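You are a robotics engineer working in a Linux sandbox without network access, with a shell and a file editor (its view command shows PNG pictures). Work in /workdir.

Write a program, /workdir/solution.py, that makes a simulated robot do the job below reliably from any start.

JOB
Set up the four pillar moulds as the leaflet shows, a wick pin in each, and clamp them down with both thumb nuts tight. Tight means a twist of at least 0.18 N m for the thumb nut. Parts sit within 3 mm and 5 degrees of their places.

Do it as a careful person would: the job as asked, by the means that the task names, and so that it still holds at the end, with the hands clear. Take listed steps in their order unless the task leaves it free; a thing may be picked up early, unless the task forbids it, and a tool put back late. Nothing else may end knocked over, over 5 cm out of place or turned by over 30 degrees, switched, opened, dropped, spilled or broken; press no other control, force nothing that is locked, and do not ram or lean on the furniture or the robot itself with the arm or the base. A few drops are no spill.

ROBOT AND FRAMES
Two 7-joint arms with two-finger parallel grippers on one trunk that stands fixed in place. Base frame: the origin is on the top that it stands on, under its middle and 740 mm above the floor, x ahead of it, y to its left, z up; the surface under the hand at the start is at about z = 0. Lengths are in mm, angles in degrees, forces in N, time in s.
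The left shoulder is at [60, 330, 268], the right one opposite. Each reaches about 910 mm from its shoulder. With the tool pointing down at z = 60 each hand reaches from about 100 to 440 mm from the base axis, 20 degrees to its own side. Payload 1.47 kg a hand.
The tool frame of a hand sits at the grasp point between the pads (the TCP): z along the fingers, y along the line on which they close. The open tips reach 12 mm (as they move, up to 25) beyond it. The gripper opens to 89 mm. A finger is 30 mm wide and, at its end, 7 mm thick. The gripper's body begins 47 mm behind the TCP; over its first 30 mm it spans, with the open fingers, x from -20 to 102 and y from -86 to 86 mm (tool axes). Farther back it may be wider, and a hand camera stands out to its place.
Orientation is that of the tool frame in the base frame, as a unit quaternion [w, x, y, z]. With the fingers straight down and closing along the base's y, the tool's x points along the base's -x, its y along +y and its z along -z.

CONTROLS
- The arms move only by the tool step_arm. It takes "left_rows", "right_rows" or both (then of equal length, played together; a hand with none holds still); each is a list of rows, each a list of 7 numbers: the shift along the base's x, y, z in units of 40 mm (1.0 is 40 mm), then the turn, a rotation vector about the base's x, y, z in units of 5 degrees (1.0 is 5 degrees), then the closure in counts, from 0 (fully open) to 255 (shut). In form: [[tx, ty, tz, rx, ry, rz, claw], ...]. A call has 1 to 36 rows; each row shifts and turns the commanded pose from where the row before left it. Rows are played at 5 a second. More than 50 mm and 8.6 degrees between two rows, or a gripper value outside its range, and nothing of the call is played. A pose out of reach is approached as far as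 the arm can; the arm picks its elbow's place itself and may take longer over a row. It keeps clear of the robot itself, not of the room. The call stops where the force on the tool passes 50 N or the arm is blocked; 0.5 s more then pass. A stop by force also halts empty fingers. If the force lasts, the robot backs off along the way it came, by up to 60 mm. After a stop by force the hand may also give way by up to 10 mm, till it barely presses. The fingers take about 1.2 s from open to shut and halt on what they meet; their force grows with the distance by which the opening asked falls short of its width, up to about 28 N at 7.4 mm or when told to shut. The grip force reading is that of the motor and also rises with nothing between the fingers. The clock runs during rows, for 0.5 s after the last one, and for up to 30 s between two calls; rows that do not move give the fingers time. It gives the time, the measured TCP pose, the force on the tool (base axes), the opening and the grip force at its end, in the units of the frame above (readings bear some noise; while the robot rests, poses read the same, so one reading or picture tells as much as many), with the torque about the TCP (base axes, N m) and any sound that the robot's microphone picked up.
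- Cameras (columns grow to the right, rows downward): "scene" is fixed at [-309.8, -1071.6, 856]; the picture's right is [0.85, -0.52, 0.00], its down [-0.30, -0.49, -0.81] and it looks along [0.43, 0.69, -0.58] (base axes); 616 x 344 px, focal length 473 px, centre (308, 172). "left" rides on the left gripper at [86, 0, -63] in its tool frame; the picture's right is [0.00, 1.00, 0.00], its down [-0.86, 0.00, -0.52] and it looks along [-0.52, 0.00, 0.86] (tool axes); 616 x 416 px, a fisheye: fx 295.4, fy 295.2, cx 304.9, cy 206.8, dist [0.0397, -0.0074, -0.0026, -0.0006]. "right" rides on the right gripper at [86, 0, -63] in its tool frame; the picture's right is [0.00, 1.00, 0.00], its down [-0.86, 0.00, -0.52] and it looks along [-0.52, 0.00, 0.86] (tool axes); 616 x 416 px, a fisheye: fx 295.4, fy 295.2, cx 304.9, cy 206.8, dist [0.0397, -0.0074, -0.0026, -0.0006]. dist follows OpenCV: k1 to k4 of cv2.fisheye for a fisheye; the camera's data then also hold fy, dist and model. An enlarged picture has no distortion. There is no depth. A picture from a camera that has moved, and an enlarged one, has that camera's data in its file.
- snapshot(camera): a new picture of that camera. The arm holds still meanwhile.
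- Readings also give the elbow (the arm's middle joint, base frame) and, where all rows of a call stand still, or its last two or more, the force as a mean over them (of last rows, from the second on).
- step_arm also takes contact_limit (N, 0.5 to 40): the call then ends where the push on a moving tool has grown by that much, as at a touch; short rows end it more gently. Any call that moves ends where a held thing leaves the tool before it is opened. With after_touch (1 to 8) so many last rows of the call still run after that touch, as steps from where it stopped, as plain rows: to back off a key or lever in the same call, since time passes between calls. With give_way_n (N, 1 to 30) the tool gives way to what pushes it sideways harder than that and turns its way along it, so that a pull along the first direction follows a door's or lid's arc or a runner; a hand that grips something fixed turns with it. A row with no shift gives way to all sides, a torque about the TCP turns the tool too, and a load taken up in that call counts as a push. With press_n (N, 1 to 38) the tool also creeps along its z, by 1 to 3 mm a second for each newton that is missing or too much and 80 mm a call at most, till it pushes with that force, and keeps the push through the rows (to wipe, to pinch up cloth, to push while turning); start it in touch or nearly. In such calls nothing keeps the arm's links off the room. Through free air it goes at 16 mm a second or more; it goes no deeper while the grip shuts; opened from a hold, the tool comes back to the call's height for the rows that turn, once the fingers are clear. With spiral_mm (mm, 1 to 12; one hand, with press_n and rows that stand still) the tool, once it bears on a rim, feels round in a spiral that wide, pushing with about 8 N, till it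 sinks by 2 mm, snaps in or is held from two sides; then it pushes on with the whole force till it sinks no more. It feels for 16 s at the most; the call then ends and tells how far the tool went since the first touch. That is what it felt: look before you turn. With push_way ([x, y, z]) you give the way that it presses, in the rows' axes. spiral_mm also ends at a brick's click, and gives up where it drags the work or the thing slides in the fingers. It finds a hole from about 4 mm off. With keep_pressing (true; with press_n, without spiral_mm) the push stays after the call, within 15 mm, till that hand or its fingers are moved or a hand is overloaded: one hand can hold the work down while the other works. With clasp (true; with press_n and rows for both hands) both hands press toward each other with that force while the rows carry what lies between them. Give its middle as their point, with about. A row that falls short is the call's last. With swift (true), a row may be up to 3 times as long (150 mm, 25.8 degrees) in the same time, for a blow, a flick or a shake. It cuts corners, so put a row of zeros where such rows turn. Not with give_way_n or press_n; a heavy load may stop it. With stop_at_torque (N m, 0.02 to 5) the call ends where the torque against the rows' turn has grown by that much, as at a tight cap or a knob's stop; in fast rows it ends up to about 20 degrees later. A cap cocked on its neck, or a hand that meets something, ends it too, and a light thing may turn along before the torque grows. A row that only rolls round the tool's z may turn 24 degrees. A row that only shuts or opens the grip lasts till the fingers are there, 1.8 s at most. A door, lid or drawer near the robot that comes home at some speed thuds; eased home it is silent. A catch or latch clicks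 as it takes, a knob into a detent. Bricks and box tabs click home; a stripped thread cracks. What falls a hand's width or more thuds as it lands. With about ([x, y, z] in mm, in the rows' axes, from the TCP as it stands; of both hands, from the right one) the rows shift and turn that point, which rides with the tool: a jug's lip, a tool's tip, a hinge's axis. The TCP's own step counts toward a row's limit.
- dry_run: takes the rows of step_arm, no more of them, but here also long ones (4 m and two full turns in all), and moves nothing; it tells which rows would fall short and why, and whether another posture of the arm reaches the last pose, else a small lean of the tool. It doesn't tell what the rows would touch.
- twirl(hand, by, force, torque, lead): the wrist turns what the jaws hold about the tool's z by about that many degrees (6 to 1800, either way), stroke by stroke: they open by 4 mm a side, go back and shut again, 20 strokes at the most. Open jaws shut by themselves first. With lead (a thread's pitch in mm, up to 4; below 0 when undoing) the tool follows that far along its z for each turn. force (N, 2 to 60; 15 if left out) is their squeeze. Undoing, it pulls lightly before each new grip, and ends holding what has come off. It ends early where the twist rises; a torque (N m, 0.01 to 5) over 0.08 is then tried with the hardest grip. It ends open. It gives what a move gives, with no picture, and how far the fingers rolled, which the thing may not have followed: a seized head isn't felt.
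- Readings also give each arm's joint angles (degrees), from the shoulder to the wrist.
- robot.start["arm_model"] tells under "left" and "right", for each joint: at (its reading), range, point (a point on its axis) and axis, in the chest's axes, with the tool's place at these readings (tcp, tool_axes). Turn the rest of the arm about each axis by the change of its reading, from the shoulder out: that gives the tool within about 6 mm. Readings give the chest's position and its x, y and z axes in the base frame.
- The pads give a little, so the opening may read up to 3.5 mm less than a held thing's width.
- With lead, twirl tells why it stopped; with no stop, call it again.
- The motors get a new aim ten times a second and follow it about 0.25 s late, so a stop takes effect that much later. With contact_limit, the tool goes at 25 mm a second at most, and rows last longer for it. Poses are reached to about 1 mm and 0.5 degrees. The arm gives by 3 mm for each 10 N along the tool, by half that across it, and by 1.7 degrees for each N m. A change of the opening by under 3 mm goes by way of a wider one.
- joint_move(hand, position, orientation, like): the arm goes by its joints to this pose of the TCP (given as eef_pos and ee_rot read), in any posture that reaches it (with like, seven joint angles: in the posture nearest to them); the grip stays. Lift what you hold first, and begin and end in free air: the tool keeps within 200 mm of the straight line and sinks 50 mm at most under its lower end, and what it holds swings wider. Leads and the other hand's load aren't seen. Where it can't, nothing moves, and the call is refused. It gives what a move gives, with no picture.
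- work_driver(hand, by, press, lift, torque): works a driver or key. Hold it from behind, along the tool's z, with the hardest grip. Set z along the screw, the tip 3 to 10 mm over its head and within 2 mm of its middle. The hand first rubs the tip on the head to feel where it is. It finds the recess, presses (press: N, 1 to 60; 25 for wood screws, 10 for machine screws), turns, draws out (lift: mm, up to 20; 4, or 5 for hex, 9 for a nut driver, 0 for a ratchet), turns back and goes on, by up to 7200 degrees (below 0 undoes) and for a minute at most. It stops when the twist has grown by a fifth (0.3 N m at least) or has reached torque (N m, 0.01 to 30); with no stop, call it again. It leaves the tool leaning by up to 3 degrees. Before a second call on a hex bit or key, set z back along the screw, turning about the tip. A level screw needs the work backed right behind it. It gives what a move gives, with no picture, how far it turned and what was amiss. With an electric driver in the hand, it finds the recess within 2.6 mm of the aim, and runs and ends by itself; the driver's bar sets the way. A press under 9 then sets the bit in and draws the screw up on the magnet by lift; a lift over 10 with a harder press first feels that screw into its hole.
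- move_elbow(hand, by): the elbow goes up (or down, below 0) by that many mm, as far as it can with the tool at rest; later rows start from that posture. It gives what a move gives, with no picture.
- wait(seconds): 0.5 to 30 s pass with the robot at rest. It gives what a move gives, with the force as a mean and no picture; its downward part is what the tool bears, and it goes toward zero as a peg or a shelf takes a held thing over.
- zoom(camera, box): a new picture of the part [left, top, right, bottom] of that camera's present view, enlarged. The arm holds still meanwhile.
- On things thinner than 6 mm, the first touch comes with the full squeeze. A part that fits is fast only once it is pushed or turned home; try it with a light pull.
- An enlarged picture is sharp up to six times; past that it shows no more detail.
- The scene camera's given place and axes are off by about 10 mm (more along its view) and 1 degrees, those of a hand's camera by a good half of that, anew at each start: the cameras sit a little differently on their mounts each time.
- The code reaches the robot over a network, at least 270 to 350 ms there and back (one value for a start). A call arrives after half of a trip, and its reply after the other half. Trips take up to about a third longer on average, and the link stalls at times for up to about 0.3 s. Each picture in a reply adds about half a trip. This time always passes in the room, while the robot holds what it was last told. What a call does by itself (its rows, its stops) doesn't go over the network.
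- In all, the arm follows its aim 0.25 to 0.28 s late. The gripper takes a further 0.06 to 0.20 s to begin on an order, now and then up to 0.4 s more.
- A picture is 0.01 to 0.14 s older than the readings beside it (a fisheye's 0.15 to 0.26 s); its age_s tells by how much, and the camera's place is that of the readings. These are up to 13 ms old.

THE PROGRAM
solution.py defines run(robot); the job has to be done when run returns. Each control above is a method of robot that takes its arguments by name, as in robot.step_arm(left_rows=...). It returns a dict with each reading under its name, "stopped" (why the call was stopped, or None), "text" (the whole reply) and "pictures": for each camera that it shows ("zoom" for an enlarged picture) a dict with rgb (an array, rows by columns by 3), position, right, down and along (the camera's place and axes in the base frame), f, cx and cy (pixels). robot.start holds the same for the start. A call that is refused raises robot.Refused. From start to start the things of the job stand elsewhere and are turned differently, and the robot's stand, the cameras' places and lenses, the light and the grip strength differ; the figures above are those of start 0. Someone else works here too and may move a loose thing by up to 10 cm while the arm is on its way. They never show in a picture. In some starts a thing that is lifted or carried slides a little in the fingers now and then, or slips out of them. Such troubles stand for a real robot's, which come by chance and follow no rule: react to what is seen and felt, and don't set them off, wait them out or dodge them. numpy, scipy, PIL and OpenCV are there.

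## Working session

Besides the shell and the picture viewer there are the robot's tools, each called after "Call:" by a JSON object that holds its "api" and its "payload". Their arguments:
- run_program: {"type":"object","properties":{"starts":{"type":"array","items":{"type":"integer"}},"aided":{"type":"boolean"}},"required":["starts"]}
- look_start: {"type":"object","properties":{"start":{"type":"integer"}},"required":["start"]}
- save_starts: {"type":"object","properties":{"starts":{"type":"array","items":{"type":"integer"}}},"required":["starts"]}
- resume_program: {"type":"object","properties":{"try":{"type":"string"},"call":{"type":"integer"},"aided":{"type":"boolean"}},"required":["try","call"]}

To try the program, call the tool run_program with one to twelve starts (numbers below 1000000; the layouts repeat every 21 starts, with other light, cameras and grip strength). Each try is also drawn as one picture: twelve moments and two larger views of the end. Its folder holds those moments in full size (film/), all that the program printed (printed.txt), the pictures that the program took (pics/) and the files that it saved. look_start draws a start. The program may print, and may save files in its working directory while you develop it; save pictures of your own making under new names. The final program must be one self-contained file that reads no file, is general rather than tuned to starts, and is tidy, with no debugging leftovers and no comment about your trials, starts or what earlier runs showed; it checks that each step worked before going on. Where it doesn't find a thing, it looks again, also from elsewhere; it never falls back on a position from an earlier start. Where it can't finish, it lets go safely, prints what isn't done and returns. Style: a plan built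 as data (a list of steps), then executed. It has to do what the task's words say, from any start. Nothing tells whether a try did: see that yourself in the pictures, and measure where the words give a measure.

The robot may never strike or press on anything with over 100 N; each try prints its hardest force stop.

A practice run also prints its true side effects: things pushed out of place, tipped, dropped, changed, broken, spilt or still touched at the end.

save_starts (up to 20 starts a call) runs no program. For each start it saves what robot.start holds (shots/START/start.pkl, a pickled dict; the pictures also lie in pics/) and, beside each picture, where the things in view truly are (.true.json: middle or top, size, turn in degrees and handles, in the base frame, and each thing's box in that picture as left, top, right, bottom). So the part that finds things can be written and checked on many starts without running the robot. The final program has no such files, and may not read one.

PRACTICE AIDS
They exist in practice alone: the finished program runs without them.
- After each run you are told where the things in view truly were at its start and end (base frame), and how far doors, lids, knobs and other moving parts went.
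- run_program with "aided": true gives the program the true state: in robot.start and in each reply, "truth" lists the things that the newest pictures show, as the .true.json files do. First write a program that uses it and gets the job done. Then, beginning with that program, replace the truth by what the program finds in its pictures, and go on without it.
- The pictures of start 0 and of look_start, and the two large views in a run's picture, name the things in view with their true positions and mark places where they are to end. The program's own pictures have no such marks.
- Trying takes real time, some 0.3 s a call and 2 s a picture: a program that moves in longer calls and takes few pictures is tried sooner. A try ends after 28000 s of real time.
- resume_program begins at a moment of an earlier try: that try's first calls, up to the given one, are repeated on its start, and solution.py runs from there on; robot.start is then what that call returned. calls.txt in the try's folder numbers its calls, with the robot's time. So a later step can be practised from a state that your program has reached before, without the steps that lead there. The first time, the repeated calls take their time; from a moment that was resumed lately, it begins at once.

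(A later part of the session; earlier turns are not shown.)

```bash
cd /workdir; cat src/f_survey.py src/g_scene.py
```

```text
# ------------------------------------------------------------ finding things

HUES = {"red": (2, 12), "yellow": (48, 13), "green": (135, 30), "blue": (224, 14)}     # middle and half width
CELL = 2.0
MAP_X, MAP_Y = np.arange(-120, 781, CELL), np.arange(-720, 721, CELL)
MAP = np.stack(np.broadcast_arrays(MAP_X[None], MAP_Y[:, None], 0.0), -1)
SIGHT = 420.0        # how far to the side a camera still sees well
SURE = 0.55          # the quality of a fit that can be believed


def from_above(view, image, z, stride=1):
    """A view's image drawn onto the level z of the map, and where it is seen well."""
    grid = MAP[::stride, ::stride] + UP * z
    near = np.hypot(*(grid - view.eye.at).T[:2]).T < SIGHT
    pixels = np.full((*near.shape, 2), -9.0)
    pixels[near] = view.project(grid[near])
    return view.sample(image, pixels), view.shows(pixels)


def grey_shares(view):
    """Each pixel's shares of red, green and blue, with the colour cast of the light taken out."""
    rgb = np.float32(view.rgb) + 3
    shares = rgb / rgb.mean(axis=2, keepdims=True)
    greyish = (np.ptp(shares, axis=2) < 0.35) & (rgb[..., 1] > 70)
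    return shares / np.median(shares[greyish], axis=0) if greyish.any() else shares


def tint(view, colour):
    """How clearly each pixel has this colour, from 0 to 1."""
    hue, saturation, _ = cv2.split(cv2.cvtColor(grey_shares(view), cv2.COLOR_RGB2HSV))
    middle, width = HUES[colour]
    return np.clip((saturation - 0.15) / 0.2, 0, 1) * np.clip((width - np.abs(wrap(hue - middle))) / 6 + 1, 0, 1)


def edge_field(views, z, channel):
    """The edges that the views agree on at level z, as complex numbers.

    Their angle is that of the gradient; for the grey channel it is doubled, so that the sign drops out.
    """
    total, count = 0, 0.7
    for view in views:
        value, seen = from_above(view, tint(view, channel) if channel in HUES else np.float32(view.rgb).mean(axis=2), z)
        slope = cv2.Sobel(value, -1, 1, 0) + 1j * cv2.Sobel(value, -1, 0, 1)
        size = np.abs(slope) + 1e-6
        edge = slope / (size + (1.2 if channel in HUES else cv2.blur(value, (9, 9)) / 4 + 10))
        seen = ndimage.binary_erosion(seen)
        total = total + seen * (edge * slope / size if channel == "grey" else edge)
        count = count + seen
    return total / count


def match(edges, shape, half, yaw, blur):
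    """How well a circle (half = radius) or a rectangle (half = two half sides) fits at each cell.

    Of a rectangle's long sides, the one that fits less well counts.
    """
    reach = int((np.linalg.norm(half) + 3 * blur) / CELL) + 2
    local = np.stack(np.meshgrid(*[np.arange(-reach, reach + 1) * CELL] * 2), -1) @ turn_z(yaw)[:2, :2]
    gap = np.linalg.norm(local, axis=2) - half[0] if len(half) == 1 else outside(*(np.abs(local) - half).T).T
    normal = np.gradient(gap, axis=1) + 1j * np.gradient(gap, axis=0)
    normal = normal / (np.abs(normal) + 1e-6)
    weight = np.exp(-0.5 * (gap / blur) ** 2)
    kernel = (normal ** 2 if shape.channel == "grey" else -shape.sign * normal) * weight / weight.sum()
    sides = [kernel * (local[..., 1] * sign > 0) for sign in (-1, 1)] if len(half) == 2 and half[1] < half[0] else [kernel]
    return np.min([sum(cv2.filter2D(np.float32(take(edges)), -1, np.float32(take(side)), borderType=cv2.BORDER_CONSTANT)
                       for take in (np.real, np.imag)) for side in sides], axis=0)


def best_places(edges, shape, half, count, blur=1.6, yaws=(0,)):
    """The poses on the table at which an outline fits best."""
    score, best_yaw = np.full(edges.shape, -1, np.float32), np.zeros(edges.shape)
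    for yaw in yaws:
        fitness = match(edges, shape, np.array(half), yaw, blur)
        best_yaw[fitness > score] = yaw
        score = np.maximum(score, fitness)
    keep_off = np.maximum(np.array(half * 2) * 1.3 if len(half) == 1 else (max(half[0] * 0.15, 30), half[1] * 0.15), 14) / CELL
    places = []
    for _ in range(count):
        row, column = np.unravel_index(np.argmax(score), score.shape)
        places.append(Pose(MAP[row, column], turn_z(best_yaw[row, column])))
        cv2.ellipse(score, ((int(column), int(row)), tuple(2 * keep_off), best_yaw[row, column]), -1, -1)
    return places


def nearest_views(views, pose, count=5):
    """The views that show a place best."""
    at = pose.at[None] + UP * 10
    showing = [view for view in views if view.shows(view.project(at))[0] and apart(view.eye.at, pose.at) < SIGHT]
    return sorted(showing, key=lambda view: np.linalg.norm(view.eye.at - pose.at) / view.focal[0])[:count]


def ways(pose, *names):
    """Freedoms for a fit: shifts along a pose's own axes (x, y, z) and turns about them (X, Y, Z)."""
    return [np.roll([*pose.axes[:, "xyz".index(name.lower())], 0, 0, 0], 3 * name.isupper()) for name in names]


def turning(axis, point, pose):
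    """The freedom of a pose to turn about an axis through a point."""
    return [*np.cross(np.radians(axis), pose.at - point), *axis]


def has_spokes(views, place, colour):
    """Whether the ring at a place is a cap: its three spokes make the brightness swing round it."""
    angle = np.radians(np.arange(0, 360, 5))
    circle = place.at + np.column_stack([np.cos(angle), np.sin(angle), 0 * angle]) * (RING_RADIUS[colour] + 0.5) / 2 + UP * 14
    swings = []
    for view in nearest_views(views, place, 3):
        level = np.log(view.sample(view.rgb, view.project(circle)) + 15.0)
        swings.append(np.abs(np.exp(3j * np.outer([1, 2], angle)) @ level).sum(axis=0).max() / len(angle))
    return np.median(swings or [0]) > 0.11


def is_black(views, place):
    """Whether the thing at a place is without colour, as a nut is."""
    points = place.at + np.array([[8, 0, 18], [-8, 0, 18], [0, 8, 18], [0, -8, 18]])
    colours = [view.sample(view.rgb, view.project(points)).mean(axis=0) for view in nearest_views(views, place, 3)]
    return bool(colours) and np.median([np.ptp(rgb) / (rgb.max() + 25) for rgb in colours]) < 0.24


def round_places(part, views, free, floor=0.0):
    """Places on a floor where a round part may stand."""
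    level, radius, count = {"tube": (90, part.radius - 1.3, 4), "pin": (3, DISC_RADIUS, 24),
                            "nut": (14, NUT_RADIUS, 10)}.get(part.kind, (14, part.radius, 3))
    places = best_places(edge_field(views, floor + level, part.shape.channel) * free, part.shape, (radius,), count)
    return [place.shifted(UP * floor) for place in places if part.kind != "nut" or is_black(views, place)]


def guesses(part, views, free):
    """Poses that a part may stand in, on the cells that are `free`, with the freedoms and spans to try them by."""
    shape = part.shape
    if part.kind == "plate":
        places = best_places(edge_field(views, 14, "light") * free, shape, PLATE_HALF, 4, 3, range(0, 180, 3))
        return [(place @ Pose(0 * UP, turn_z(flip)), ways(place, *"xyZ"), [14, 5, 2]) for place in places for flip in (0, 180)]
    if part.kind == "bar":
        places = best_places(edge_field(views, 22, "grey") * free, shape, BAR_HALF, 5, 2.5, range(0, 180, 2))
        return [(part.centred(place.shifted(UP * (rest + 7)), turn([roll, 0, 0])), ways(place, *"xyZzY"), [12, 5, 1.5, 0, 0])
                for place in places for rest in (0, 7, 14) for roll in (0, 90)]
    return [(place, FLAT, [6, 6]) for place in round_places(part, views, free)
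            if part.kind not in RINGS or has_spokes(views, place, part.colour) == (part.kind == "cap")]


def falls(part, views, free, floor):
    """Like `guesses`, for a round part that may have fallen onto a floor."""
    found = [(place, FLAT, [6, 6]) for place in round_places(part, views, free, floor)[:8]]
    if part.kind in ("pin", "tube"):
        level, lean, flips = (floor + 6, 96, (0, 180)) if part.kind == "pin" else (floor + part.radius, 90, (0,))
        for look in (Shape(), Shape("light", 1), Shape("light", -1)):       # any edges, or a bright or a dark stripe
            edges = edge_field(views, level, look.channel) * free
            found += [(part.centred(place.shifted(UP * level), turn_z(flip) @ turn_y(lean)), ways(place, *"xyZz"), [16, 4, 4, 4])
                      for place in best_places(edges, look, (part.height / 2, part.radius), 4, 2, range(0, 180, 5)) for flip in flips]
    return found


def likely_poses(part, views, others, free):
    """Where a part may have got to, clear of the `others`; the likeliest first."""
    plate = next(other for other in others if other.kind == "plate")
    views = [view.without([other for other in others if other is not plate]) for view in views]
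    on_plate = plate.blocks()[0].beside(MAP)
    if part.kind == "bar":
        tries = guesses(part, views, free)
    else:
        tries = falls(part, views, free & (on_plate > 5), 0) \
            + falls(part, views, free & (np.abs(on_plate) > 5) & (on_plate < part.height / 2), plate.height)
    fits = [fit(part.shape, pose, nearest_views(views, pose), freedoms, spans) for pose, freedoms, spans in tries]
    poses = []
    for found in sorted(fits, key=lambda found: -found.quality * found.share):
        log("likely", part, part.middle_at(found.pose), found.pose.lean, found.quality, found.share, quiet=len(poses) > 3)
        if found.quality > 0.2 and all(apart(part.middle_at(found.pose), part.middle_at(pose)) > 25 for pose in poses):
            poses.append(found.pose)
    return poses


def lie_of(part, views, blocks):
    """The fit of a part in close views of about its place, whichever way up it lies."""
    level = Pose(part.middle * [1, 1, 0], turn_z(part.pose.yaw))
    if part.kind == "bar":
        return max((fit(part.shape, part.centred(level.shifted(UP * z), turn([roll, pitch, 0])), views,
                        ways(level, *"xyzZYX"), [5, 4, 4, 0, 0, 0], blocks)
                    for roll in (0, 90) for z, pitch in ((7, 0), (21, 0), (15, 3), (15, -3))), key=lambda found: found.quality)

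    def attempt(pose, shift, swing):
        turns = [turning(axis, part.middle_at(pose), pose) for axis in pose.axes.T[:2]]
        return fit(part.shape, pose, views, [*FLAT, SHIFT_Z, *turns], [shift] * 3 + [swing] * 2, blocks, guesses=2)

    def merit(found):       # the underside has fewer edges, and so fits more easily
        return found.quality * min(found.share / 0.6, 1) - 0.12 * (found.pose.lean > 60 and part.kind not in ("pin", "tube"))

    fits = [attempt(part.pose, 7, 0)]
    if merit(fits[0]) < 0.8:
        poses = [part.flipped(part.pose)] if part.kind not in ("pin", "tube") or not part.upright else []
        if part.kind not in ("pin", "tube"):
            edge = level.shifted(UP * (part.outline(part.pose)[:, 2].min() + part.radius))
            poses += [part.centred(edge, turn_z(yaw) @ turn_y(90)) for yaw in range(0, 360, 30)]
        fits += [attempt(pose, 10, 0) for pose in poses]
        fits += [attempt(found.pose, 5, 14) for found in sorted(fits, key=merit)[-3:]]
    return max(fits, key=merit)


def locate(parts, views, others=(), free=True):
    """Find these parts in the views, clear of the `others`; returns those that were not found."""
    blocks = [block for other in others for block in other.blocks()]
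    free = free & np.all([block.beside(MAP) > 2 for block in blocks] + [np.ones(MAP.shape[:2], bool)], axis=0)
    fits = []
    for name, part in {str(part): part for part in parts}.items():
        for pose, freedoms, spans in guesses(part, views, free):
            fits.append((name, fit(part.shape, pose, nearest_views(views, pose), freedoms, spans, blocks)))
    missing, taken = list(parts), list(others)
    for name, found in sorted(fits, key=lambda item: -item[1].quality):
        part = next((part for part in missing if str(part) == name), None)
        if part and found.quality > SURE - 0.1 * (part.kind in RINGS) and not any(other.overlaps(found.pose) for other in taken):
            part.pose = found.pose
            log("found", part, found.pose.at, found.pose.lean, found.quality)
            missing.remove(part)
            taken.append(part)
    return missing


def learn_mounts(mounts, views, rings, passes):
    """Calibrate the cameras on coloured parts; each pass has a span to search and the least quality that counts."""
    for span, least in passes:
        sightings = []
        for part in rings:
            fits = [fit(part.shape, part.pose, [view], FLAT, [span, span])
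                    for view in nearest_views(views, part.pose, len(views))]
            sightings.append((part, [found.scans[0] for found in fits if found.quality > least
                                     and found.scans[0].share > 0.8 and found.scans[0].scale < 1.9]))
        calibrate(mounts, [(part, scans) for part, scans in sightings if len(scans) > 1])
    for view in views:
        view.open_pixels = view.mask_hand()


def rough_rings(views):
    """Places of the feet and caps, as far as they show before the cameras are calibrated."""
    return [Part("cap" if has_spokes(views, place, colour) else "foot", colour, place) for colour in COLOURS
            for place in best_places(edge_field(views, 12, colour), shape_of("cap", colour), (RING_RADIUS[colour],), 2, 4)]


def find_leaflet(views):
    """The pose of the middle of the leaflet's lower edge: the one on which most of its outline is found."""
    edges = edge_field(views, 0, "grey") * (MAP[..., 0] > 250) * (np.abs(MAP[..., 1]) < 330)
    lines = best_places(edges, LEAFLET_SHAPE, (0.1, LEAFLET_HALF), 16, 2, range(-20, 21, 2))
    places = [line @ Pose([0, along, 0]) for line in lines for along in (-100, -50, 0, 50, 100)]
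    fits = [fit(LEAFLET_SHAPE, place, nearest_views(views, place, 6), ways(place, *"xyZ"), [4, 30, 1]) for place in places]
    return max(fits, key=lambda found: found.quality ** 2 * found.points).pose


def clear_of_leaflet(leaflet, points):
    """How far places on the table are from the leaflet's stand and the wall behind it."""
    back, along, _ = np.moveaxis(leaflet.inverse().apply(points), -1, 0)
    return np.minimum(outside(-back, np.abs(along) - LEAFLET_HALF), leaflet.at[0] + LEAFLET_DEPTH - points[..., 0])


def bare_table(view, shaded):
    """The pixels that show nothing but table: its colour, and no edge but for soft shadows where it is `shaded`."""
    level = cv2.GaussianBlur(np.log(np.float32(view.rgb) + 25), (0, 0), 1.0)
    slope = np.hypot(cv2.Sobel(level, -1, 1, 0), cv2.Sobel(level, -1, 0, 1)).max(axis=2)
    colourful = np.ptp(cv2.blur(grey_shares(view), (3, 3)), axis=2) > 0.3
    smooth = view.open_pixels * ((slope < np.where(shaded, 0.5, 0.2)) & ~colourful)
    smooth = cv2.morphologyEx(smooth, cv2.MORPH_OPEN, np.ones((3, 3)))
    _, labels, stats, _ = cv2.connectedComponentsWithStats(smooth, connectivity=4)
    return np.uint8(smooth & (stats[:, cv2.CC_STAT_AREA] > 6000)[labels])


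class Clutter:
    """The room that other things may take up: all that no camera has seen past onto the bare table."""

    STRIDE, LEVEL, LEVELS = 2, 12.0, 26

    def __init__(self):
        self.map = MAP[::self.STRIDE, ::self.STRIDE]
        self.ground = (self.map[..., 0] > 0) & np.all([block.beside(self.map) > 22 for block in ROBOT_BLOCKS], axis=0)
        self.counts = np.zeros((self.LEVELS, 3, *self.ground.shape), np.int16)
        self.solid = self.distances = None

    def carve(self, views, parts, leaflet):
        """Count how often each cell is seen against something unknown, the bare table and something known."""
        for view in views:
            rest = view.blank(np.ones_like(view.open_pixels), [LEAFLET_SHAPE.samples[:, 0]], leaflet, 4)
            lit = np.ones_like(rest)
            for part in parts:
                view.blank(rest, part.hulls(), part.pose, 5)
                view.blank(lit, [hull * [1, 1, 0] for hull in part.hulls()], part.pose, 30)
            picture = np.uint8(np.where(rest, bare_table(view, lit == 0), 2))
            for level, counts in enumerate(self.counts):
                image, shown = from_above(view, picture, level * self.LEVEL, self.STRIDE)
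                counts += shown & (image == np.arange(3)[:, None, None])
        self.forget([])

    def forget(self, blocks):
        """Clear the cells on which these blocks stand."""
        for block in blocks:
            self.ground &= block.beside(self.map) > 8
        blocked, bare, known = self.counts.transpose(1, 0, 2, 3)
        solid = (bare < np.clip((bare + blocked) / 3, 1, 2)) & ((blocked > 0) | (known == 0))
        solid[0] = ndimage.binary_opening(solid[0] & self.ground, np.ones((3, 3)))
        self.solid = np.pad(np.logical_and.accumulate(solid), ((0, 3), (0, 0), (0, 0)))
        self.distances = ndimage.distance_transform_edt(~self.solid, (self.LEVEL, *[CELL * self.STRIDE] * 2))

    def distance(self, points):
        cells = (points - self.map[0, 0]) / [CELL * self.STRIDE, CELL * self.STRIDE, self.LEVEL]
        return ndimage.map_coordinates(self.distances, np.moveaxis(cells, -1, 0)[::-1], order=1, mode="nearest")


# ------------------------------------------------------ room, routes and grasps

TILTS = (0, -10, 10, -20, 20, -30, 30, -40, 40, -50, 50)
LEAST_ROOM = 3.0


class Scene:
    """Where everything is."""

    def __init__(self):
        self.parts = []
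        self.leaflet = None
        self.clutter = Clutter()

    def carve(self, views):
        """Learn from these views what room is free."""
        self.clutter.carve(views, self.parts, self.leaflet)

    def of_kind(self, kind):
        return [part for part in self.parts if part.kind == kind]

    @property
    def plate(self):
        return self.of_kind("plate")[0]

    def floor(self, point):
        """The level of the table or the plate at a point."""
        return self.plate.height if self.plate.blocks()[0].beside(point) < 12 else 0.0

    def blocks(self, without=()):
        return [block for part in self.parts if part not in without for block in part.blocks()]

    def blocks_near(self, part, at):
        """The blocks of all the other parts but those in the stack at a point."""
        return [block for block in self.blocks([part]) if not block.is_under(at)]

    def room(self, points, blocks):
        """The least distance from these points to anything that they could meet, the table left out."""
        low, high = points.min(axis=0), points.max(axis=0)
        middle, span = (low + high) / 2, np.linalg.norm((high - low)[:2]) / 2
        gaps = [block.distance(points).min() for block in [*blocks, *ROBOT_BLOCKS]
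                if block.top > low[2] - 1 and block.beside(middle) < span + 30]
        if self.parts:
            back, along, up = self.leaflet.inverse().apply(points).T
            sine, cosine = np.sin(np.radians(LEAFLET_LEAN)), np.cos(np.radians(LEAFLET_LEAN))
            gaps += [outside(up * sine - back * cosine, np.abs(along) - LEAFLET_HALF, up - LEAFLET_LENGTH * cosine).min() - 3,
                     self.leaflet.at[0] + LEAFLET_DEPTH - high[0], self.clutter.distance(points).min()]
        return float(min([30, *gaps]))


def arm_room(side, points):
    """How far these points of a hand stay outside the margins that the arms keep from their columns."""
    return min((np.hypot(*(points - at)[:, :2].T) - np.where((name != side) & (points[:, 2] > 150), 125, 80)).min()
               for name, at in SHOULDER.items())


def tool_yaw(pose):
    return heading(pose.axes[:, 1]) - 90


def spin(side, pose):
    """The tool's yaw against its arm's direction; the wrist cannot turn through 0."""
    return (tool_yaw(pose) - heading(pose.at - SHOULDER[side])) % 360


def arc(side, start, goal, height, pull):
    """Poses that go up, swing about the arm's base, drawn in by `pull`, and come down."""
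    ends = np.array([(apart(pose.at, SHOULDER[side]), heading(pose.at - SHOULDER[side]), spin(side, pose),
                      max(pose.at[2], height)) for pose in (start, goal)])
    leans = [turn_z(-tool_yaw(pose)) @ pose.axes for pose in (start, goal)]
    lean = turn_between(*leans)
    outward, around, twist, rise = ends[1] - ends[0]
    length = np.linalg.norm([abs(outward) + 3.2 * abs(pull), np.radians(around) * ends[:, 0].max(), rise])
    count = int(max(length / 36, np.hypot(around + twist, np.linalg.norm(lean)) / 7)) + 3
    poses = []
    for share in np.interp(np.arange(count + 1), [0, 1, count - 1, count], [0, 0.5 / (count - 1), 1 - 0.5 / (count - 1), 1]):
        radius, direction, own, z = ends[0] + share * (ends[1] - ends[0])
        at = SHOULDER[side] * [1, 1, 0] + turn_z(direction) @ [radius - pull * np.sin(np.pi * share), 0, z]
        poses.append(Pose(at, turn_z(direction + own) @ turn(share * lean) @ leans[0]))
    return poses + [goal]


def routes(scene, side, start, goal, body, without=()):
    """Ways from one pose to another on which the hand and its load (`body`) touch nothing, the shortest first."""
    blocks = scene.blocks(without)
    lowest = STUD_TOP + 12 - min(pose.apply(body)[:, 2].min() - pose.at[2] for pose in (start, goal))
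    at_ends = min(12, *(scene.room(pose.apply(body), blocks) - 1 for pose in (start, goal)))
    for height, pull in ((0, 0), (0, 70), (0, -70), (290, 0), (290, 70), (360, 0), (290, 150), (360, 100), (360, -100), (420, 60)):
        poses = arc(side, start, goal, max(height, lowest), pull)
        if all(posture(side, pose) for pose in poses[::2]) \
                and all(arm_room(side, pose.apply(body)) > -8 for pose in poses) \
                and all(scene.room(pose.apply(body), blocks) >= at_ends for pose in poses):
            yield poses


def open_width(part, play):
    return min(FULL_OPENING, round(part.width + 2 * play))


def grip_pose(part, frame, tips, tilt):
    """The tool with its pads about a frame's z and their lowest corner at the height `tips` in it."""
    tool = tool_pose(UP * tips, 0, tilt)
    along, (sine, cosine) = tool.axes[:, 2], np.abs(tool.axes[2, ::2])
    ahead = min(part.height / 3, 12) * sine
    if sine and part.kind != "bar":              # a low part is held near that corner
        ahead = max(ahead, 15 * cosine - part.height / 6 * cosine / sine)
    return frame @ tool.shifted(UP * 15 * sine - along * (tip_reach(part.width) + 0.4) + ahead * unit(along * [1, 1, 0]))


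def grips(part, tilt, floor=0.0):
    """Tool poses in which the fingers would hold a part as it now lies on a `floor`, at this tilt to its axis."""
    pose = part.pose
    if part.kind == "bar":
        tips = GRIP_Z["bar"] - part.height / 2 if part.upright else 1.0
        return [grip_pose(part, Pose(part.middle, turn_z(pose.yaw + flip)), tips, tilt) for flip in (0, 180)]
    if part.upright or pose.lean > 160:
        at, tips = (pose.at, GRIP_Z[part.kind]) if part.upright else (part.flipped(pose).at, 2.0)
        return [grip_pose(part, Pose(at, turn_z(yaw)), tips, tilt) for yaw in range(0, 360, 10)
                if part.upright or abs(tilt) == 40]
    poses, pads = [], np.concatenate(finger_hulls(part.width)[:2])
    for end in (pose, part.flipped(pose)) if part.kind == "tube" else (pose,):
        axis = end.axes[:, 2]
        level = unit(np.cross(UP, axis)) * np.sign(tilt or 1)
        frame = Pose(end.at, np.column_stack([np.cross(level, axis), level, axis]))
        raised = unit(UP - axis * axis[2])       # across the axis, away from the table
        for tips in (14, 26, 38, 50, 62) if part.kind == "pin" else (min(GRIP_Z[part.kind], 50),):
            tool = grip_pose(part, frame, tips, -tilt)
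            tool = tool.shifted(raised * max(floor + 1.3 - tool.apply(pads)[:, 2].min(), 0) / raised[2])
            if ((tool.apply(pads) - end.at) @ raised).min() < -3:
                poses.append(tool)
    return poses


def setting_down(part, hold, seat):
    """Tool poses that bring a part, held like this, to a seat; it may be turned there as far as it is alike all round."""
    yaws = (0, 180) if part.kind == "bar" else range(0, 360, 10)
    return [Pose(seat.at, turn_z(yaw) @ seat.axes) @ hold.inverse() for yaw in yaws]


def rated(scene, part, side, tools, play, at):
    """Those of the tool poses that have room and reach, each with its cost; the part is at `at` meanwhile."""
    blocks = scene.blocks_near(part, at)
    hands = [hand_points(open_width(part, gap), 5) for gap in (0, play)]
    options = []
    for tool in tools:
        if not 8 < spin(side, tool) < 352:
            continue
        shut, spread = (tool.apply(points) for points in hands)
        margin = min(arm_room(side, spread + UP * rise) for rise in (0, 110))
        room = min(scene.room(points, blocks) for points in (shut, spread)) if margin > -6 and shut[:, 2].min() > 1 else 0
        postures = [posture(side, tool.shifted(UP * rise)) for rise in (0, 160)] if room >= LEAST_ROOM else [None]
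        if all(postures):
            strain = max(strain for _, strain in postures)
            crowding = max(20 - room, 0) ** 2 / 8 + max(12 - margin, 0) + 0.3 * max(250 - apart(tool.at, SHOULDER[OTHER[side]]), 0)
            options.append((tool, crowding + 0.06 * strain + 0.4 * max(strain - 90, 0)))
    return options


@dataclass
class Grasp:
    part: Part
    side: str
    pick: Pose           # the tool where it takes the part
    drop: Pose           # and where it lets go, if that is settled
    cost: float

    def is_like(self, other):
        return self.side == other.side and np.linalg.norm(turn_between(self.pick.axes, other.pick.axes)) < 25


def grasps(scene, part, seat, tilts, busy):
    """Ways to take a part and, if a seat is given, to bring it there; the best first.  `busy` is the side now at work."""
    found = []
    for tilt in tilts:
        if found and min(grasp.cost for grasp in found) < 0.8 * abs(tilt) - 3:
            continue
        for side in SIDES:
            picks = rated(scene, part, side, grips(part, tilt, scene.floor(part.middle)), 7, part.middle)
            drops = [(None, 0)]
            if picks and seat:
                hold = picks[0][0].inverse() @ Pose(part.pose.at, turn_z(part.pose.yaw if part.kind == "bar" else 0))
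                drops = rated(scene, part, side, setting_down(part, hold, seat), 5, seat.at)
            for pick, pick_cost in picks if drops else ():
                costs = [cost + (0.015 * abs(spin(side, drop) - spin(side, pick)) if drop else 0) for drop, cost in drops]
                total = pick_cost + min(costs) + 0.8 * max(abs(tilt), 180 - pick.lean) + 3 * (side != busy)
                found.append(Grasp(part, side, pick, drops[np.argmin(costs)][0], total))
    distinct = []
    for grasp in sorted(found, key=lambda grasp: grasp.cost):
        if not any(grasp.is_like(other) for other in distinct):
            distinct.append(grasp)
    return distinct


def free_spots(scene, part, side):
    """Places on the table where an arm has room all round to put a part down, the best first."""
    spots = MAP[::15, ::15].reshape(-1, 3)
    reach = {name: np.linalg.norm((spots - at)[:, :2], axis=1) for name, at in SHOULDER.items()}
    spots = spots[(spots[:, 0] > 150) & (np.abs(spots[:, 1]) < 450) & (reach[side] > 235) & (reach[OTHER[side]] > 280)]
    blocks = scene.blocks([part]) + ROBOT_BLOCKS
    room = np.min([*(block.beside(spots) for block in blocks), scene.clutter.distance(spots),
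                   clear_of_leaflet(scene.leaflet, spots), scene.leaflet.at[0] + 60 - spots[:, 0]], axis=0)
    merit = np.minimum(room, 110) - 0.06 * np.linalg.norm(spots - scene.plate.pose.at, axis=1)
    return [spots[index] for index in np.argsort(-merit) if room[index] > part.radius + 25]
```

```bash
cd /workdir; cat src/h_hands.py src/i_survey.py
```

```text
# --------------------------------------------------- carrying and setting down

MIRROR = {"left": 1, "right": -1}
SAFE_Z = 118.0       # finger tips at this height pass over every loose part
INNER_REACH = 230.0  # nearer to its base, an arm cannot point straight down
TIPPING_ROLL = 53.0  # the bar tips off its side at 41 degrees


class Unclear(Trouble):
    """A picture does not tell how a part sits in the fingers."""


class Astray(Trouble):
    """A part is not where it was thought to be."""

    def __init__(self, part, how="is not where it was"):
        super().__init__(f"the {part} {how}")
        self.part = part


def rest_pose(side):
    return tool_pose([200, 700 * MIRROR[side], 380], -110 * MIRROR[side])


class Hands:
    """Both arms, one at work and the other out of the way, and what the working one holds."""

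    def __init__(self, robot, scene):
        self.link, self.scene = Link(robot), scene
        self.arms = {side: Arm(self.link, side) for side in SIDES}
        self.arm = None
        self.load = self.hold = None       # the part in the hand, and its pose in the tool frame

    @property
    def side(self):
        return self.arm and self.arm.side

    def unfold(self):
        """Bring both arms from wherever they are to their rest poses."""
        for arm in self.arms.values():
            arm.move(Pose([*arm.pose.at[:2], max(arm.pose.at[2], 360)], arm.pose.axes))
        waiting = [side for side in SIDES[::-1] if not self.arms[side].jump(rest_pose(side))]
        if not all(self.arms[side].jump(rest_pose(side)) for side in waiting):
            raise Trouble("the arms found no way to their rest poses")

    def park(self):
        """Take the working arm out of the way, and leave it in an easy posture."""
        arm = self.arm
        if arm and (not self.try_travel(rest_pose(arm.side)) or arm.is_wound_up(15)):
            self.rise(380)
            if not arm.jump(rest_pose(arm.side)) and apart(arm.pose.at, rest_pose(arm.side).at) > 20:
                raise Trouble(f"the {arm.side} arm found no way aside")
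        self.arm = None

    def use(self, side):
        if self.arm is not self.arms[side] or self.arm.is_wound_up(55):
            log("park", self.arm and (self.arm.side, self.arm.reading("joint angles")), quiet=self.arm is not self.arms[side])
            self.park()
        self.arm = self.arms[side]

    def rise(self, height):
        """Go straight up."""
        pose = self.arm.pose
        if pose.at[2] < height:
            self.arm.play(self.arm.rows_along([pose.shifted(UP * min(20, height - pose.at[2]))], 10))
            self.arm.play(self.arm.rows_along([Pose([*pose.at[:2], height], pose.axes)]))

    def withdraw(self):
        """Lift the hand clear; fingers that hold no known load are first opened a little."""
        if self.arm:
            if self.load is None and self.arm.claw > 250:
                self.arm.set_fingers(min(self.arm.opening + 14, FULL_OPENING))
            self.rise(250 if self.load else 200)

    def body(self):
        """Points all over the hand and its load, in the tool frame."""
        points = hand_points(round(max(self.arm.opening, FULL_OPENING - CLAW_STEP * self.arm.claw)), 10)
        return np.vstack([points, self.hold.apply(surface(self.load.hulls(), 8))]) if self.load else points

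    def route(self, goal, onward=()):
        """A clear way to a pose from which the arm can go on through the `onward` poses, or None."""
        arm = self.arm
        for _, poses in zip(range(3), routes(self.scene, arm.side, arm.pose, goal, self.body(), [self.load])):
            if arm.reaches([*poses[::1 + len(poses) // 12], *poses[-2:], *onward]):
                return poses
        return None

    def try_travel(self, goal, onward=()):
        poses = self.route(goal, onward)
        if poses:
            self.arm.move(*poses)
        return bool(poses)

    def travel(self, goal):
        if not self.try_travel(goal):
            raise Trouble(f"the {self.arm.side} arm found no route")

    def look_at(self, points, yaws, height=75.0):
        """An enlarged picture of these points from above, with the first of the tool yaws that will do; or None."""
        side = self.arm.side
        self.arm.aim_fingers(FULL_OPENING)
        middle = np.array([*(points.min(axis=0) + points.max(axis=0))[:2] / 2, max(points[:, 2].max() + height, 175)])
        middle += unit((middle - SHOULDER[side]) * [1, 1, 0]) * max(INNER_REACH - apart(middle, SHOULDER[side]), 0)
        for yaw in yaws:
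            goal = tool_pose(middle + turn_z(yaw) @ [15, 0, 0], yaw)
            if 8 < spin(side, goal) < 352 and self.scene.room(goal.apply(self.body()), self.scene.blocks()) > 10 \
                    and self.try_travel(goal):
                return self.arm.zoom(points)
        return None

    def sight(self, part, pick, least):
        """Find a part under the hand anew; gives the view and the pose for the grip, moved along with the part."""
        view = self.arm.snapshot()
        freedoms, spans = (ways(pick, "y"), [2]) if part.kind == "bar" else (FLAT, [5, 5])
        found = fit(part.shape, part.pose, [view], freedoms, spans, self.scene.blocks_near(part, part.pose.at))
        log("see", part, found.pose.at - part.pose.at, found.quality, view=view, items=[(part.shape, found.pose)])
        if found.quality < least:
            raise Astray(part)
        if found.quality > 0.5:
            pick, part.pose = pick.shifted(found.pose.at - part.pose.at), found.pose
        return view, pick

    def approach(self, options):
        """Go over the part by the first of the grasps that the arm can carry through, and give that one."""
        first = options[0].side
        for grasp in [*[option for option in options if option.side == first][:5], *options[:12]]:
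            self.use(grasp.side)
            self.arm.aim_fingers(open_width(grasp.part, 7))
            lowest = grasp.pick.apply(self.body())[:, 2].min()
            onward = [grasp.pick]
            if grasp.drop:
                onward += [*arc(grasp.side, grasp.pick, grasp.drop, 230, 0)[::6], grasp.drop.shifted(UP * 90), grasp.drop]
            if self.try_travel(grasp.pick.shifted(UP * (max(SAFE_Z, grasp.part.top + 10) - lowest)), onward):
                log("==", grasp.part, grasp.side, grasp.cost, tool_yaw(grasp.pick), 180 - grasp.pick.lean, self.link.readings["time"], self.arm.reading("joint angles").round())
                return grasp
        return None

    def take(self, grasp, review, least):
        """Take a part from the pose over it, if it shows there with the `least` quality; `review` is given that view."""
        part, arm = grasp.part, self.arm
        view, pick = self.sight(part, grasp.pick, least)
        review(view, part)
        over = UP * (part.top + 8 - pick.apply(self.body())[:, 2].min())
        if arm.pose.at[2] > (pick.at + over)[2] + 30:
            arm.move(pick.shifted(over))
            _, pick = self.sight(part, pick, least)
        arm.settle(pick.shifted(over), 0.7)
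        if arm.feel(pick, 6):
            if arm.pose.at[2] > pick.at[2] + 2.5:
                raise Astray(part)
            arm.move(arm.pose.shifted(0.5 * UP))
        arm.set_fingers(0)
        log("grip", arm.opening, arm.reading("finger_force"), arm.pose.at - pick.at, arm.reading("ft_force"))
        if abs(arm.opening + 1.2 - part.width) > 3.2:
            raise Astray(part)
        self.load, self.hold = part, arm.pose.inverse() @ part.pose
        if part.kind == "tube" and self.hold.lean < 90:
            self.hold = part.flipped(self.hold)
        self.hold.at[1] -= self.hold.apply(UP * part.height / 2)[1]
        arm.move(arm.pose.shifted(UP * 12), stride=6)

    @property
    def load_pose(self):
        return self.arm.pose @ self.hold

    def holds_on(self):
        return self.arm.opening > self.load.width - 4

    def measure_load(self):
        """Find how the part sits in the fingers now, as it may have slid.  Of the bar, too little shows for that."""
        part, points = self.load, self.load.outline(self.load_pose)
        if not self.holds_on():
            raise Astray(part)
        if part.kind == "bar":
            return
        view = self.arm.zoom(np.vstack([points, points - UP * 14]))
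        view.open_pixels = view.frame_mask()
        tool, shape = view.tool, HELD_PIN_SHAPE if part.kind == "pin" else part.shape
        pads, across = tool.apply(UP * 12), tool.axes[:, 1]
        names = {"pin": "zy", "nut": "zyY"}.get(part.kind, "zyYx")     # what the picture can tell apart

        def attempt(names, slide, rock, span):
            pose = Pose(pads - UP * slide, turn(across * rock)) @ (tool @ self.hold).shifted(-pads)
            freedoms = dict(z=SHIFT_Z, y=ways(tool, "y")[0], x=ways(tool, "x")[0], Y=turning(across, pads, pose))
            spans = dict(z=span, y=0.2 * span * (part.kind == "pin"), x=0.6 * span, Y=span)
            return fit(shape, pose, [view], [freedoms[name] for name in names], [spans[name] for name in names], guesses=3)

        slides = [slide for slide in (0, 7, 14, 21, 28) if slide <= part.height * 0.8 + 4]
        fits = [attempt(names, 0, 0, 0)]
        if fits[0].quality < 0.85:
            fits += [attempt(names, slide, 0, 5) for slide in slides]
        if max(found.quality for found in fits) < (0.5 if part.kind == "pin" else 0.85):
            fits += [attempt("zyY" if part.kind == "pin" else names, slide, rock, 5)
                     for slide in slides[:2] for rock in (0, 8, -8)]
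        found = max(fits, key=lambda found: found.quality - 0.06 * min(np.linalg.norm(found.pose.at - fits[0].pose.at), 1.4))
        hold = tool.inverse() @ found.pose
        log("hold", hold.at - self.hold.at, turn_between(self.hold.axes, hold.axes), fits[0].quality, found.quality, view=view, items=[(shape, found.pose)])
        if found.quality < 0.5:
            raise Unclear(f"the {part} does not sit well in the fingers")
        self.hold = hold

    def look_past_load(self, points):
        """An enlarged picture of these points, with the load blanked from it."""
        view = self.arm.zoom(points)
        view.blank(view.open_pixels, self.load.hulls(), self.load_pose)
        return view

    def tool_for(self, seat, like):
        """The tool pose near `like` that brings the load upright onto a seat."""
        held = like @ self.hold
        axes = turn(unit(np.cross(held.axes[:, 2], UP)) * held.lean) @ held.axes
        if self.load.kind == "bar":
            axes = turn_z(held.yaw + wrap(2 * (seat.yaw - held.yaw)) / 2)
        return Pose(seat.at, axes) @ self.hold.inverse()

    def let_go(self):
        """Open the fingers and draw them off the load, first along themselves if one lies under it."""
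        part, arm = self.load, self.arm
        part.pose, self.load = self.load_pose, None
        rolled = abs(arm.pose.axes[2, 1]) > 0.3
        arm.set_fingers(open_width(part, 3 if rolled else 5))
        start = arm.pose.shifted(-arm.pose.axes[:, 2] * 18 * rolled)
        clear = start.shifted(UP * (part.top + 6 - start.apply(self.body())[:, 2].min()))
        arm.play(arm.rows_along([start, clear][not rolled:], 4 if rolled else 12) + [[0, 0, 0.6, 0, 0, 0, arm.claw]])

    def landings(self):
        """Orientations of the tool in which the load can be stood on the table.

        That is upright if the tool can tilt so far, else on its edge; a bar held on its side
        is leant past its tipping point, so that it settles on its broad face.
        """
        axis = self.hold.axes[:, 2]
        if self.load.kind == "bar" and abs(axis[1]) > 0.7:
            return [turn([roll, 0, 0]) @ POINTING_DOWN for roll in (-TIPPING_ROLL, TIPPING_ROLL)]
        tilt = np.degrees(np.arctan2(axis[0], -axis[2]))
        return [turn_y(tilt if abs(tilt) < 65 else tilt - 90 * np.sign(tilt)) @ POINTING_DOWN]

    def resting(self, spot, axes):
        """The pose in which a tool of this orientation brings its load down on a spot of the table."""
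        load = Pose(0 * UP, axes) @ self.hold
        fingers = hand_points(open_width(self.load, 3), 5) @ axes[2]
        low = min(self.load.outline(load)[:, 2].min(), fingers.min() - 1.2)
        return Pose([*(spot - load.apply(UP * self.load.height / 2))[:2], -low], axes)

    def put_aside(self):
        """Set the load down on a free spot of the table."""
        part, scene, arm = self.load, self.scene, self.arm
        body, blocks = self.hold.apply(surface(part.hulls(), 8)), scene.blocks([part])
        for spot in free_spots(scene, part, arm.side)[:90:3]:
            tools = [self.resting(spot, turn_z(yaw) @ axes) for axes in self.landings() for yaw in range(0, 360, 10)]
            tools = [tool for tool in tools if tool.apply(body)[:, 2].min() < 9 and scene.room(tool.apply(body) + UP, blocks) > 15]
            for drop, _ in sorted(rated(scene, part, arm.side, tools, 3, spot), key=lambda option: option[1])[:9:4]:
                if self.try_travel(drop.shifted(UP * 110), [drop]):
                    return self.lower_onto(spot, drop)
        raise Trouble(f"there is no place to put the {part} down")

    def lower_onto(self, spot, drop):
        part, arm = self.load, self.arm
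        try:
            self.measure_load()
        except Unclear:
            pass                                  # it is let down by touch all the same
        options = [turn_z(tool_yaw(drop)) @ axes for axes in self.landings()]
        down = self.resting(spot, min(options, key=lambda axes: np.linalg.norm(turn_between(axes, drop.axes))))
        arm.move(down.shifted(UP * 30), stride=25)
        arm.settle(down.shifted(UP * 30), 0.8)
        standing = part.outline(down @ self.hold)[:, 2].min() < 0.5
        arm.feel(down.shifted(-UP * down.apply(hand_points(round(part.width), 5))[:, 2].min() * standing), 4, 2.5)
        if not self.holds_on():
            raise Astray(part)
        self.let_go()
        part.pose = part.pose.shifted(-UP * part.outline(part.pose)[:, 2].min())
        if part.kind == "bar":
            part.pose = Pose(part.middle * [1, 1, 0], turn_z(part.pose.yaw))


# ---------------------------------------------------------------- the survey

STATIONS = [(330, 520, 200), (130, 560, 130), (450, 430, 60), (590, 400, 180), (330, 250, 180), (170, 100, 170),
            (350, 0, 90), (430, 130, 20)]        # x, y and tool yaw of the left camera; the right one's are mirrored
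STATION_Z, STATION_TILT = 410.0, 20.0


def station_pose(side, station, twist):
    x, y, yaw = station
    tool = tool_pose(np.zeros(3), (yaw + twist) * MIRROR[side], STATION_TILT)
    return tool.shifted([x, y * MIRROR[side], STATION_Z] - tool.apply(CAMERA_ON_TOOL.at))


def station_views(hands, twist=0, near=None, count=2 * len(STATIONS)):
    """Pictures from over the table: from all stations, or from those nearest to a point."""
    poses = [(side, station_pose(side, station, twist)) for side in SIDES[::-1] for station in STATIONS]
    if near is not None:
        reach = sorted(apart(pose.at, near) for _, pose in poses)[count - 1]
        poses = [(side, pose) for side, pose in poses if apart(pose.at, near) <= reach]
    views = []
    for side, pose in sorted(poses, key=lambda item: hands.arms[item[0]] is not hands.arm):
        hands.use(side)
        hands.arm.aim_fingers(FULL_OPENING)
        if hands.try_travel(pose):
            views.append(hands.arm.snapshot())
            log("station", side, view=views[-1])
    return views


def close_views(hands, side):
    """Enlarged pictures of one coloured part from all round, to calibrate a camera on."""
    hands.use(side)
    rings = [part for part in hands.scene.parts if part.kind in RINGS]
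    views = []
    for ring in sorted(rings, key=lambda ring: apart(ring.pose.at, (270, 30 * MIRROR[side])))[:3]:
        direction = heading(ring.pose.at - SHOULDER[side])
        points = ring.pose.apply(np.concatenate(ring.hulls()) * 1.3)
        for angle in (30, 130, 230, 330):
            view = hands.look_at(points, [direction + angle], 160)
            if view and fit(ring.shape, ring.pose, [view], FLAT, [5, 5]).quality > 0.5:
                views.append(view)
                log("close", side, view=view, items=[(ring.shape, ring.pose)])
        if len(views) >= 3:
            break
    return views


def survey(hands):
    """Calibrate the cameras and find the kit, the leaflet and whatever else takes up room."""
    scene, mounts = hands.scene, [arm.mount for arm in hands.arms.values()]
    hands.unfold()
    views = station_views(hands)
    rings = rough_rings(views)
    learn_mounts(mounts, views, rings, ((16, 0.3), (6, 0.5), (3, 0.7)))
    groups = [[Part(kind, colour) for kind in RINGS for colour in COLOURS], [Part("plate")],
              [Part("tube", colour) for colour in COLOURS], [Part("bar")], [Part("pin") for _ in range(4)],
              [Part("nut") for _ in range(2)]]
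    parts, scene.leaflet = [], find_leaflet(views)
    for twist in (35, -35, None):
        for index, group in enumerate(groups):
            groups[index] = locate(group, views, parts, clear_of_leaflet(scene.leaflet, MAP) > 10)
            parts += [part for part in group if part not in groups[index]]
        missing = [str(part) for group in groups for part in group]
        if not missing:
            break
        if twist is None:
            raise Stuck(f"not found: {', '.join(missing)}")
        views += station_views(hands, twist)
    scene.parts = parts
    log("leaflet", scene.leaflet.at, scene.leaflet.yaw)
    scene.carve(views)
    for side in sorted(SIDES, key=lambda side: side != hands.arm.side):
        views += close_views(hands, side)
    learn_mounts(mounts, views, [part for part in parts if part.kind in RINGS], ((5, 0.6), (1.5, 0.7)))
    log("mounts", *[mount.error for mount in mounts])
```

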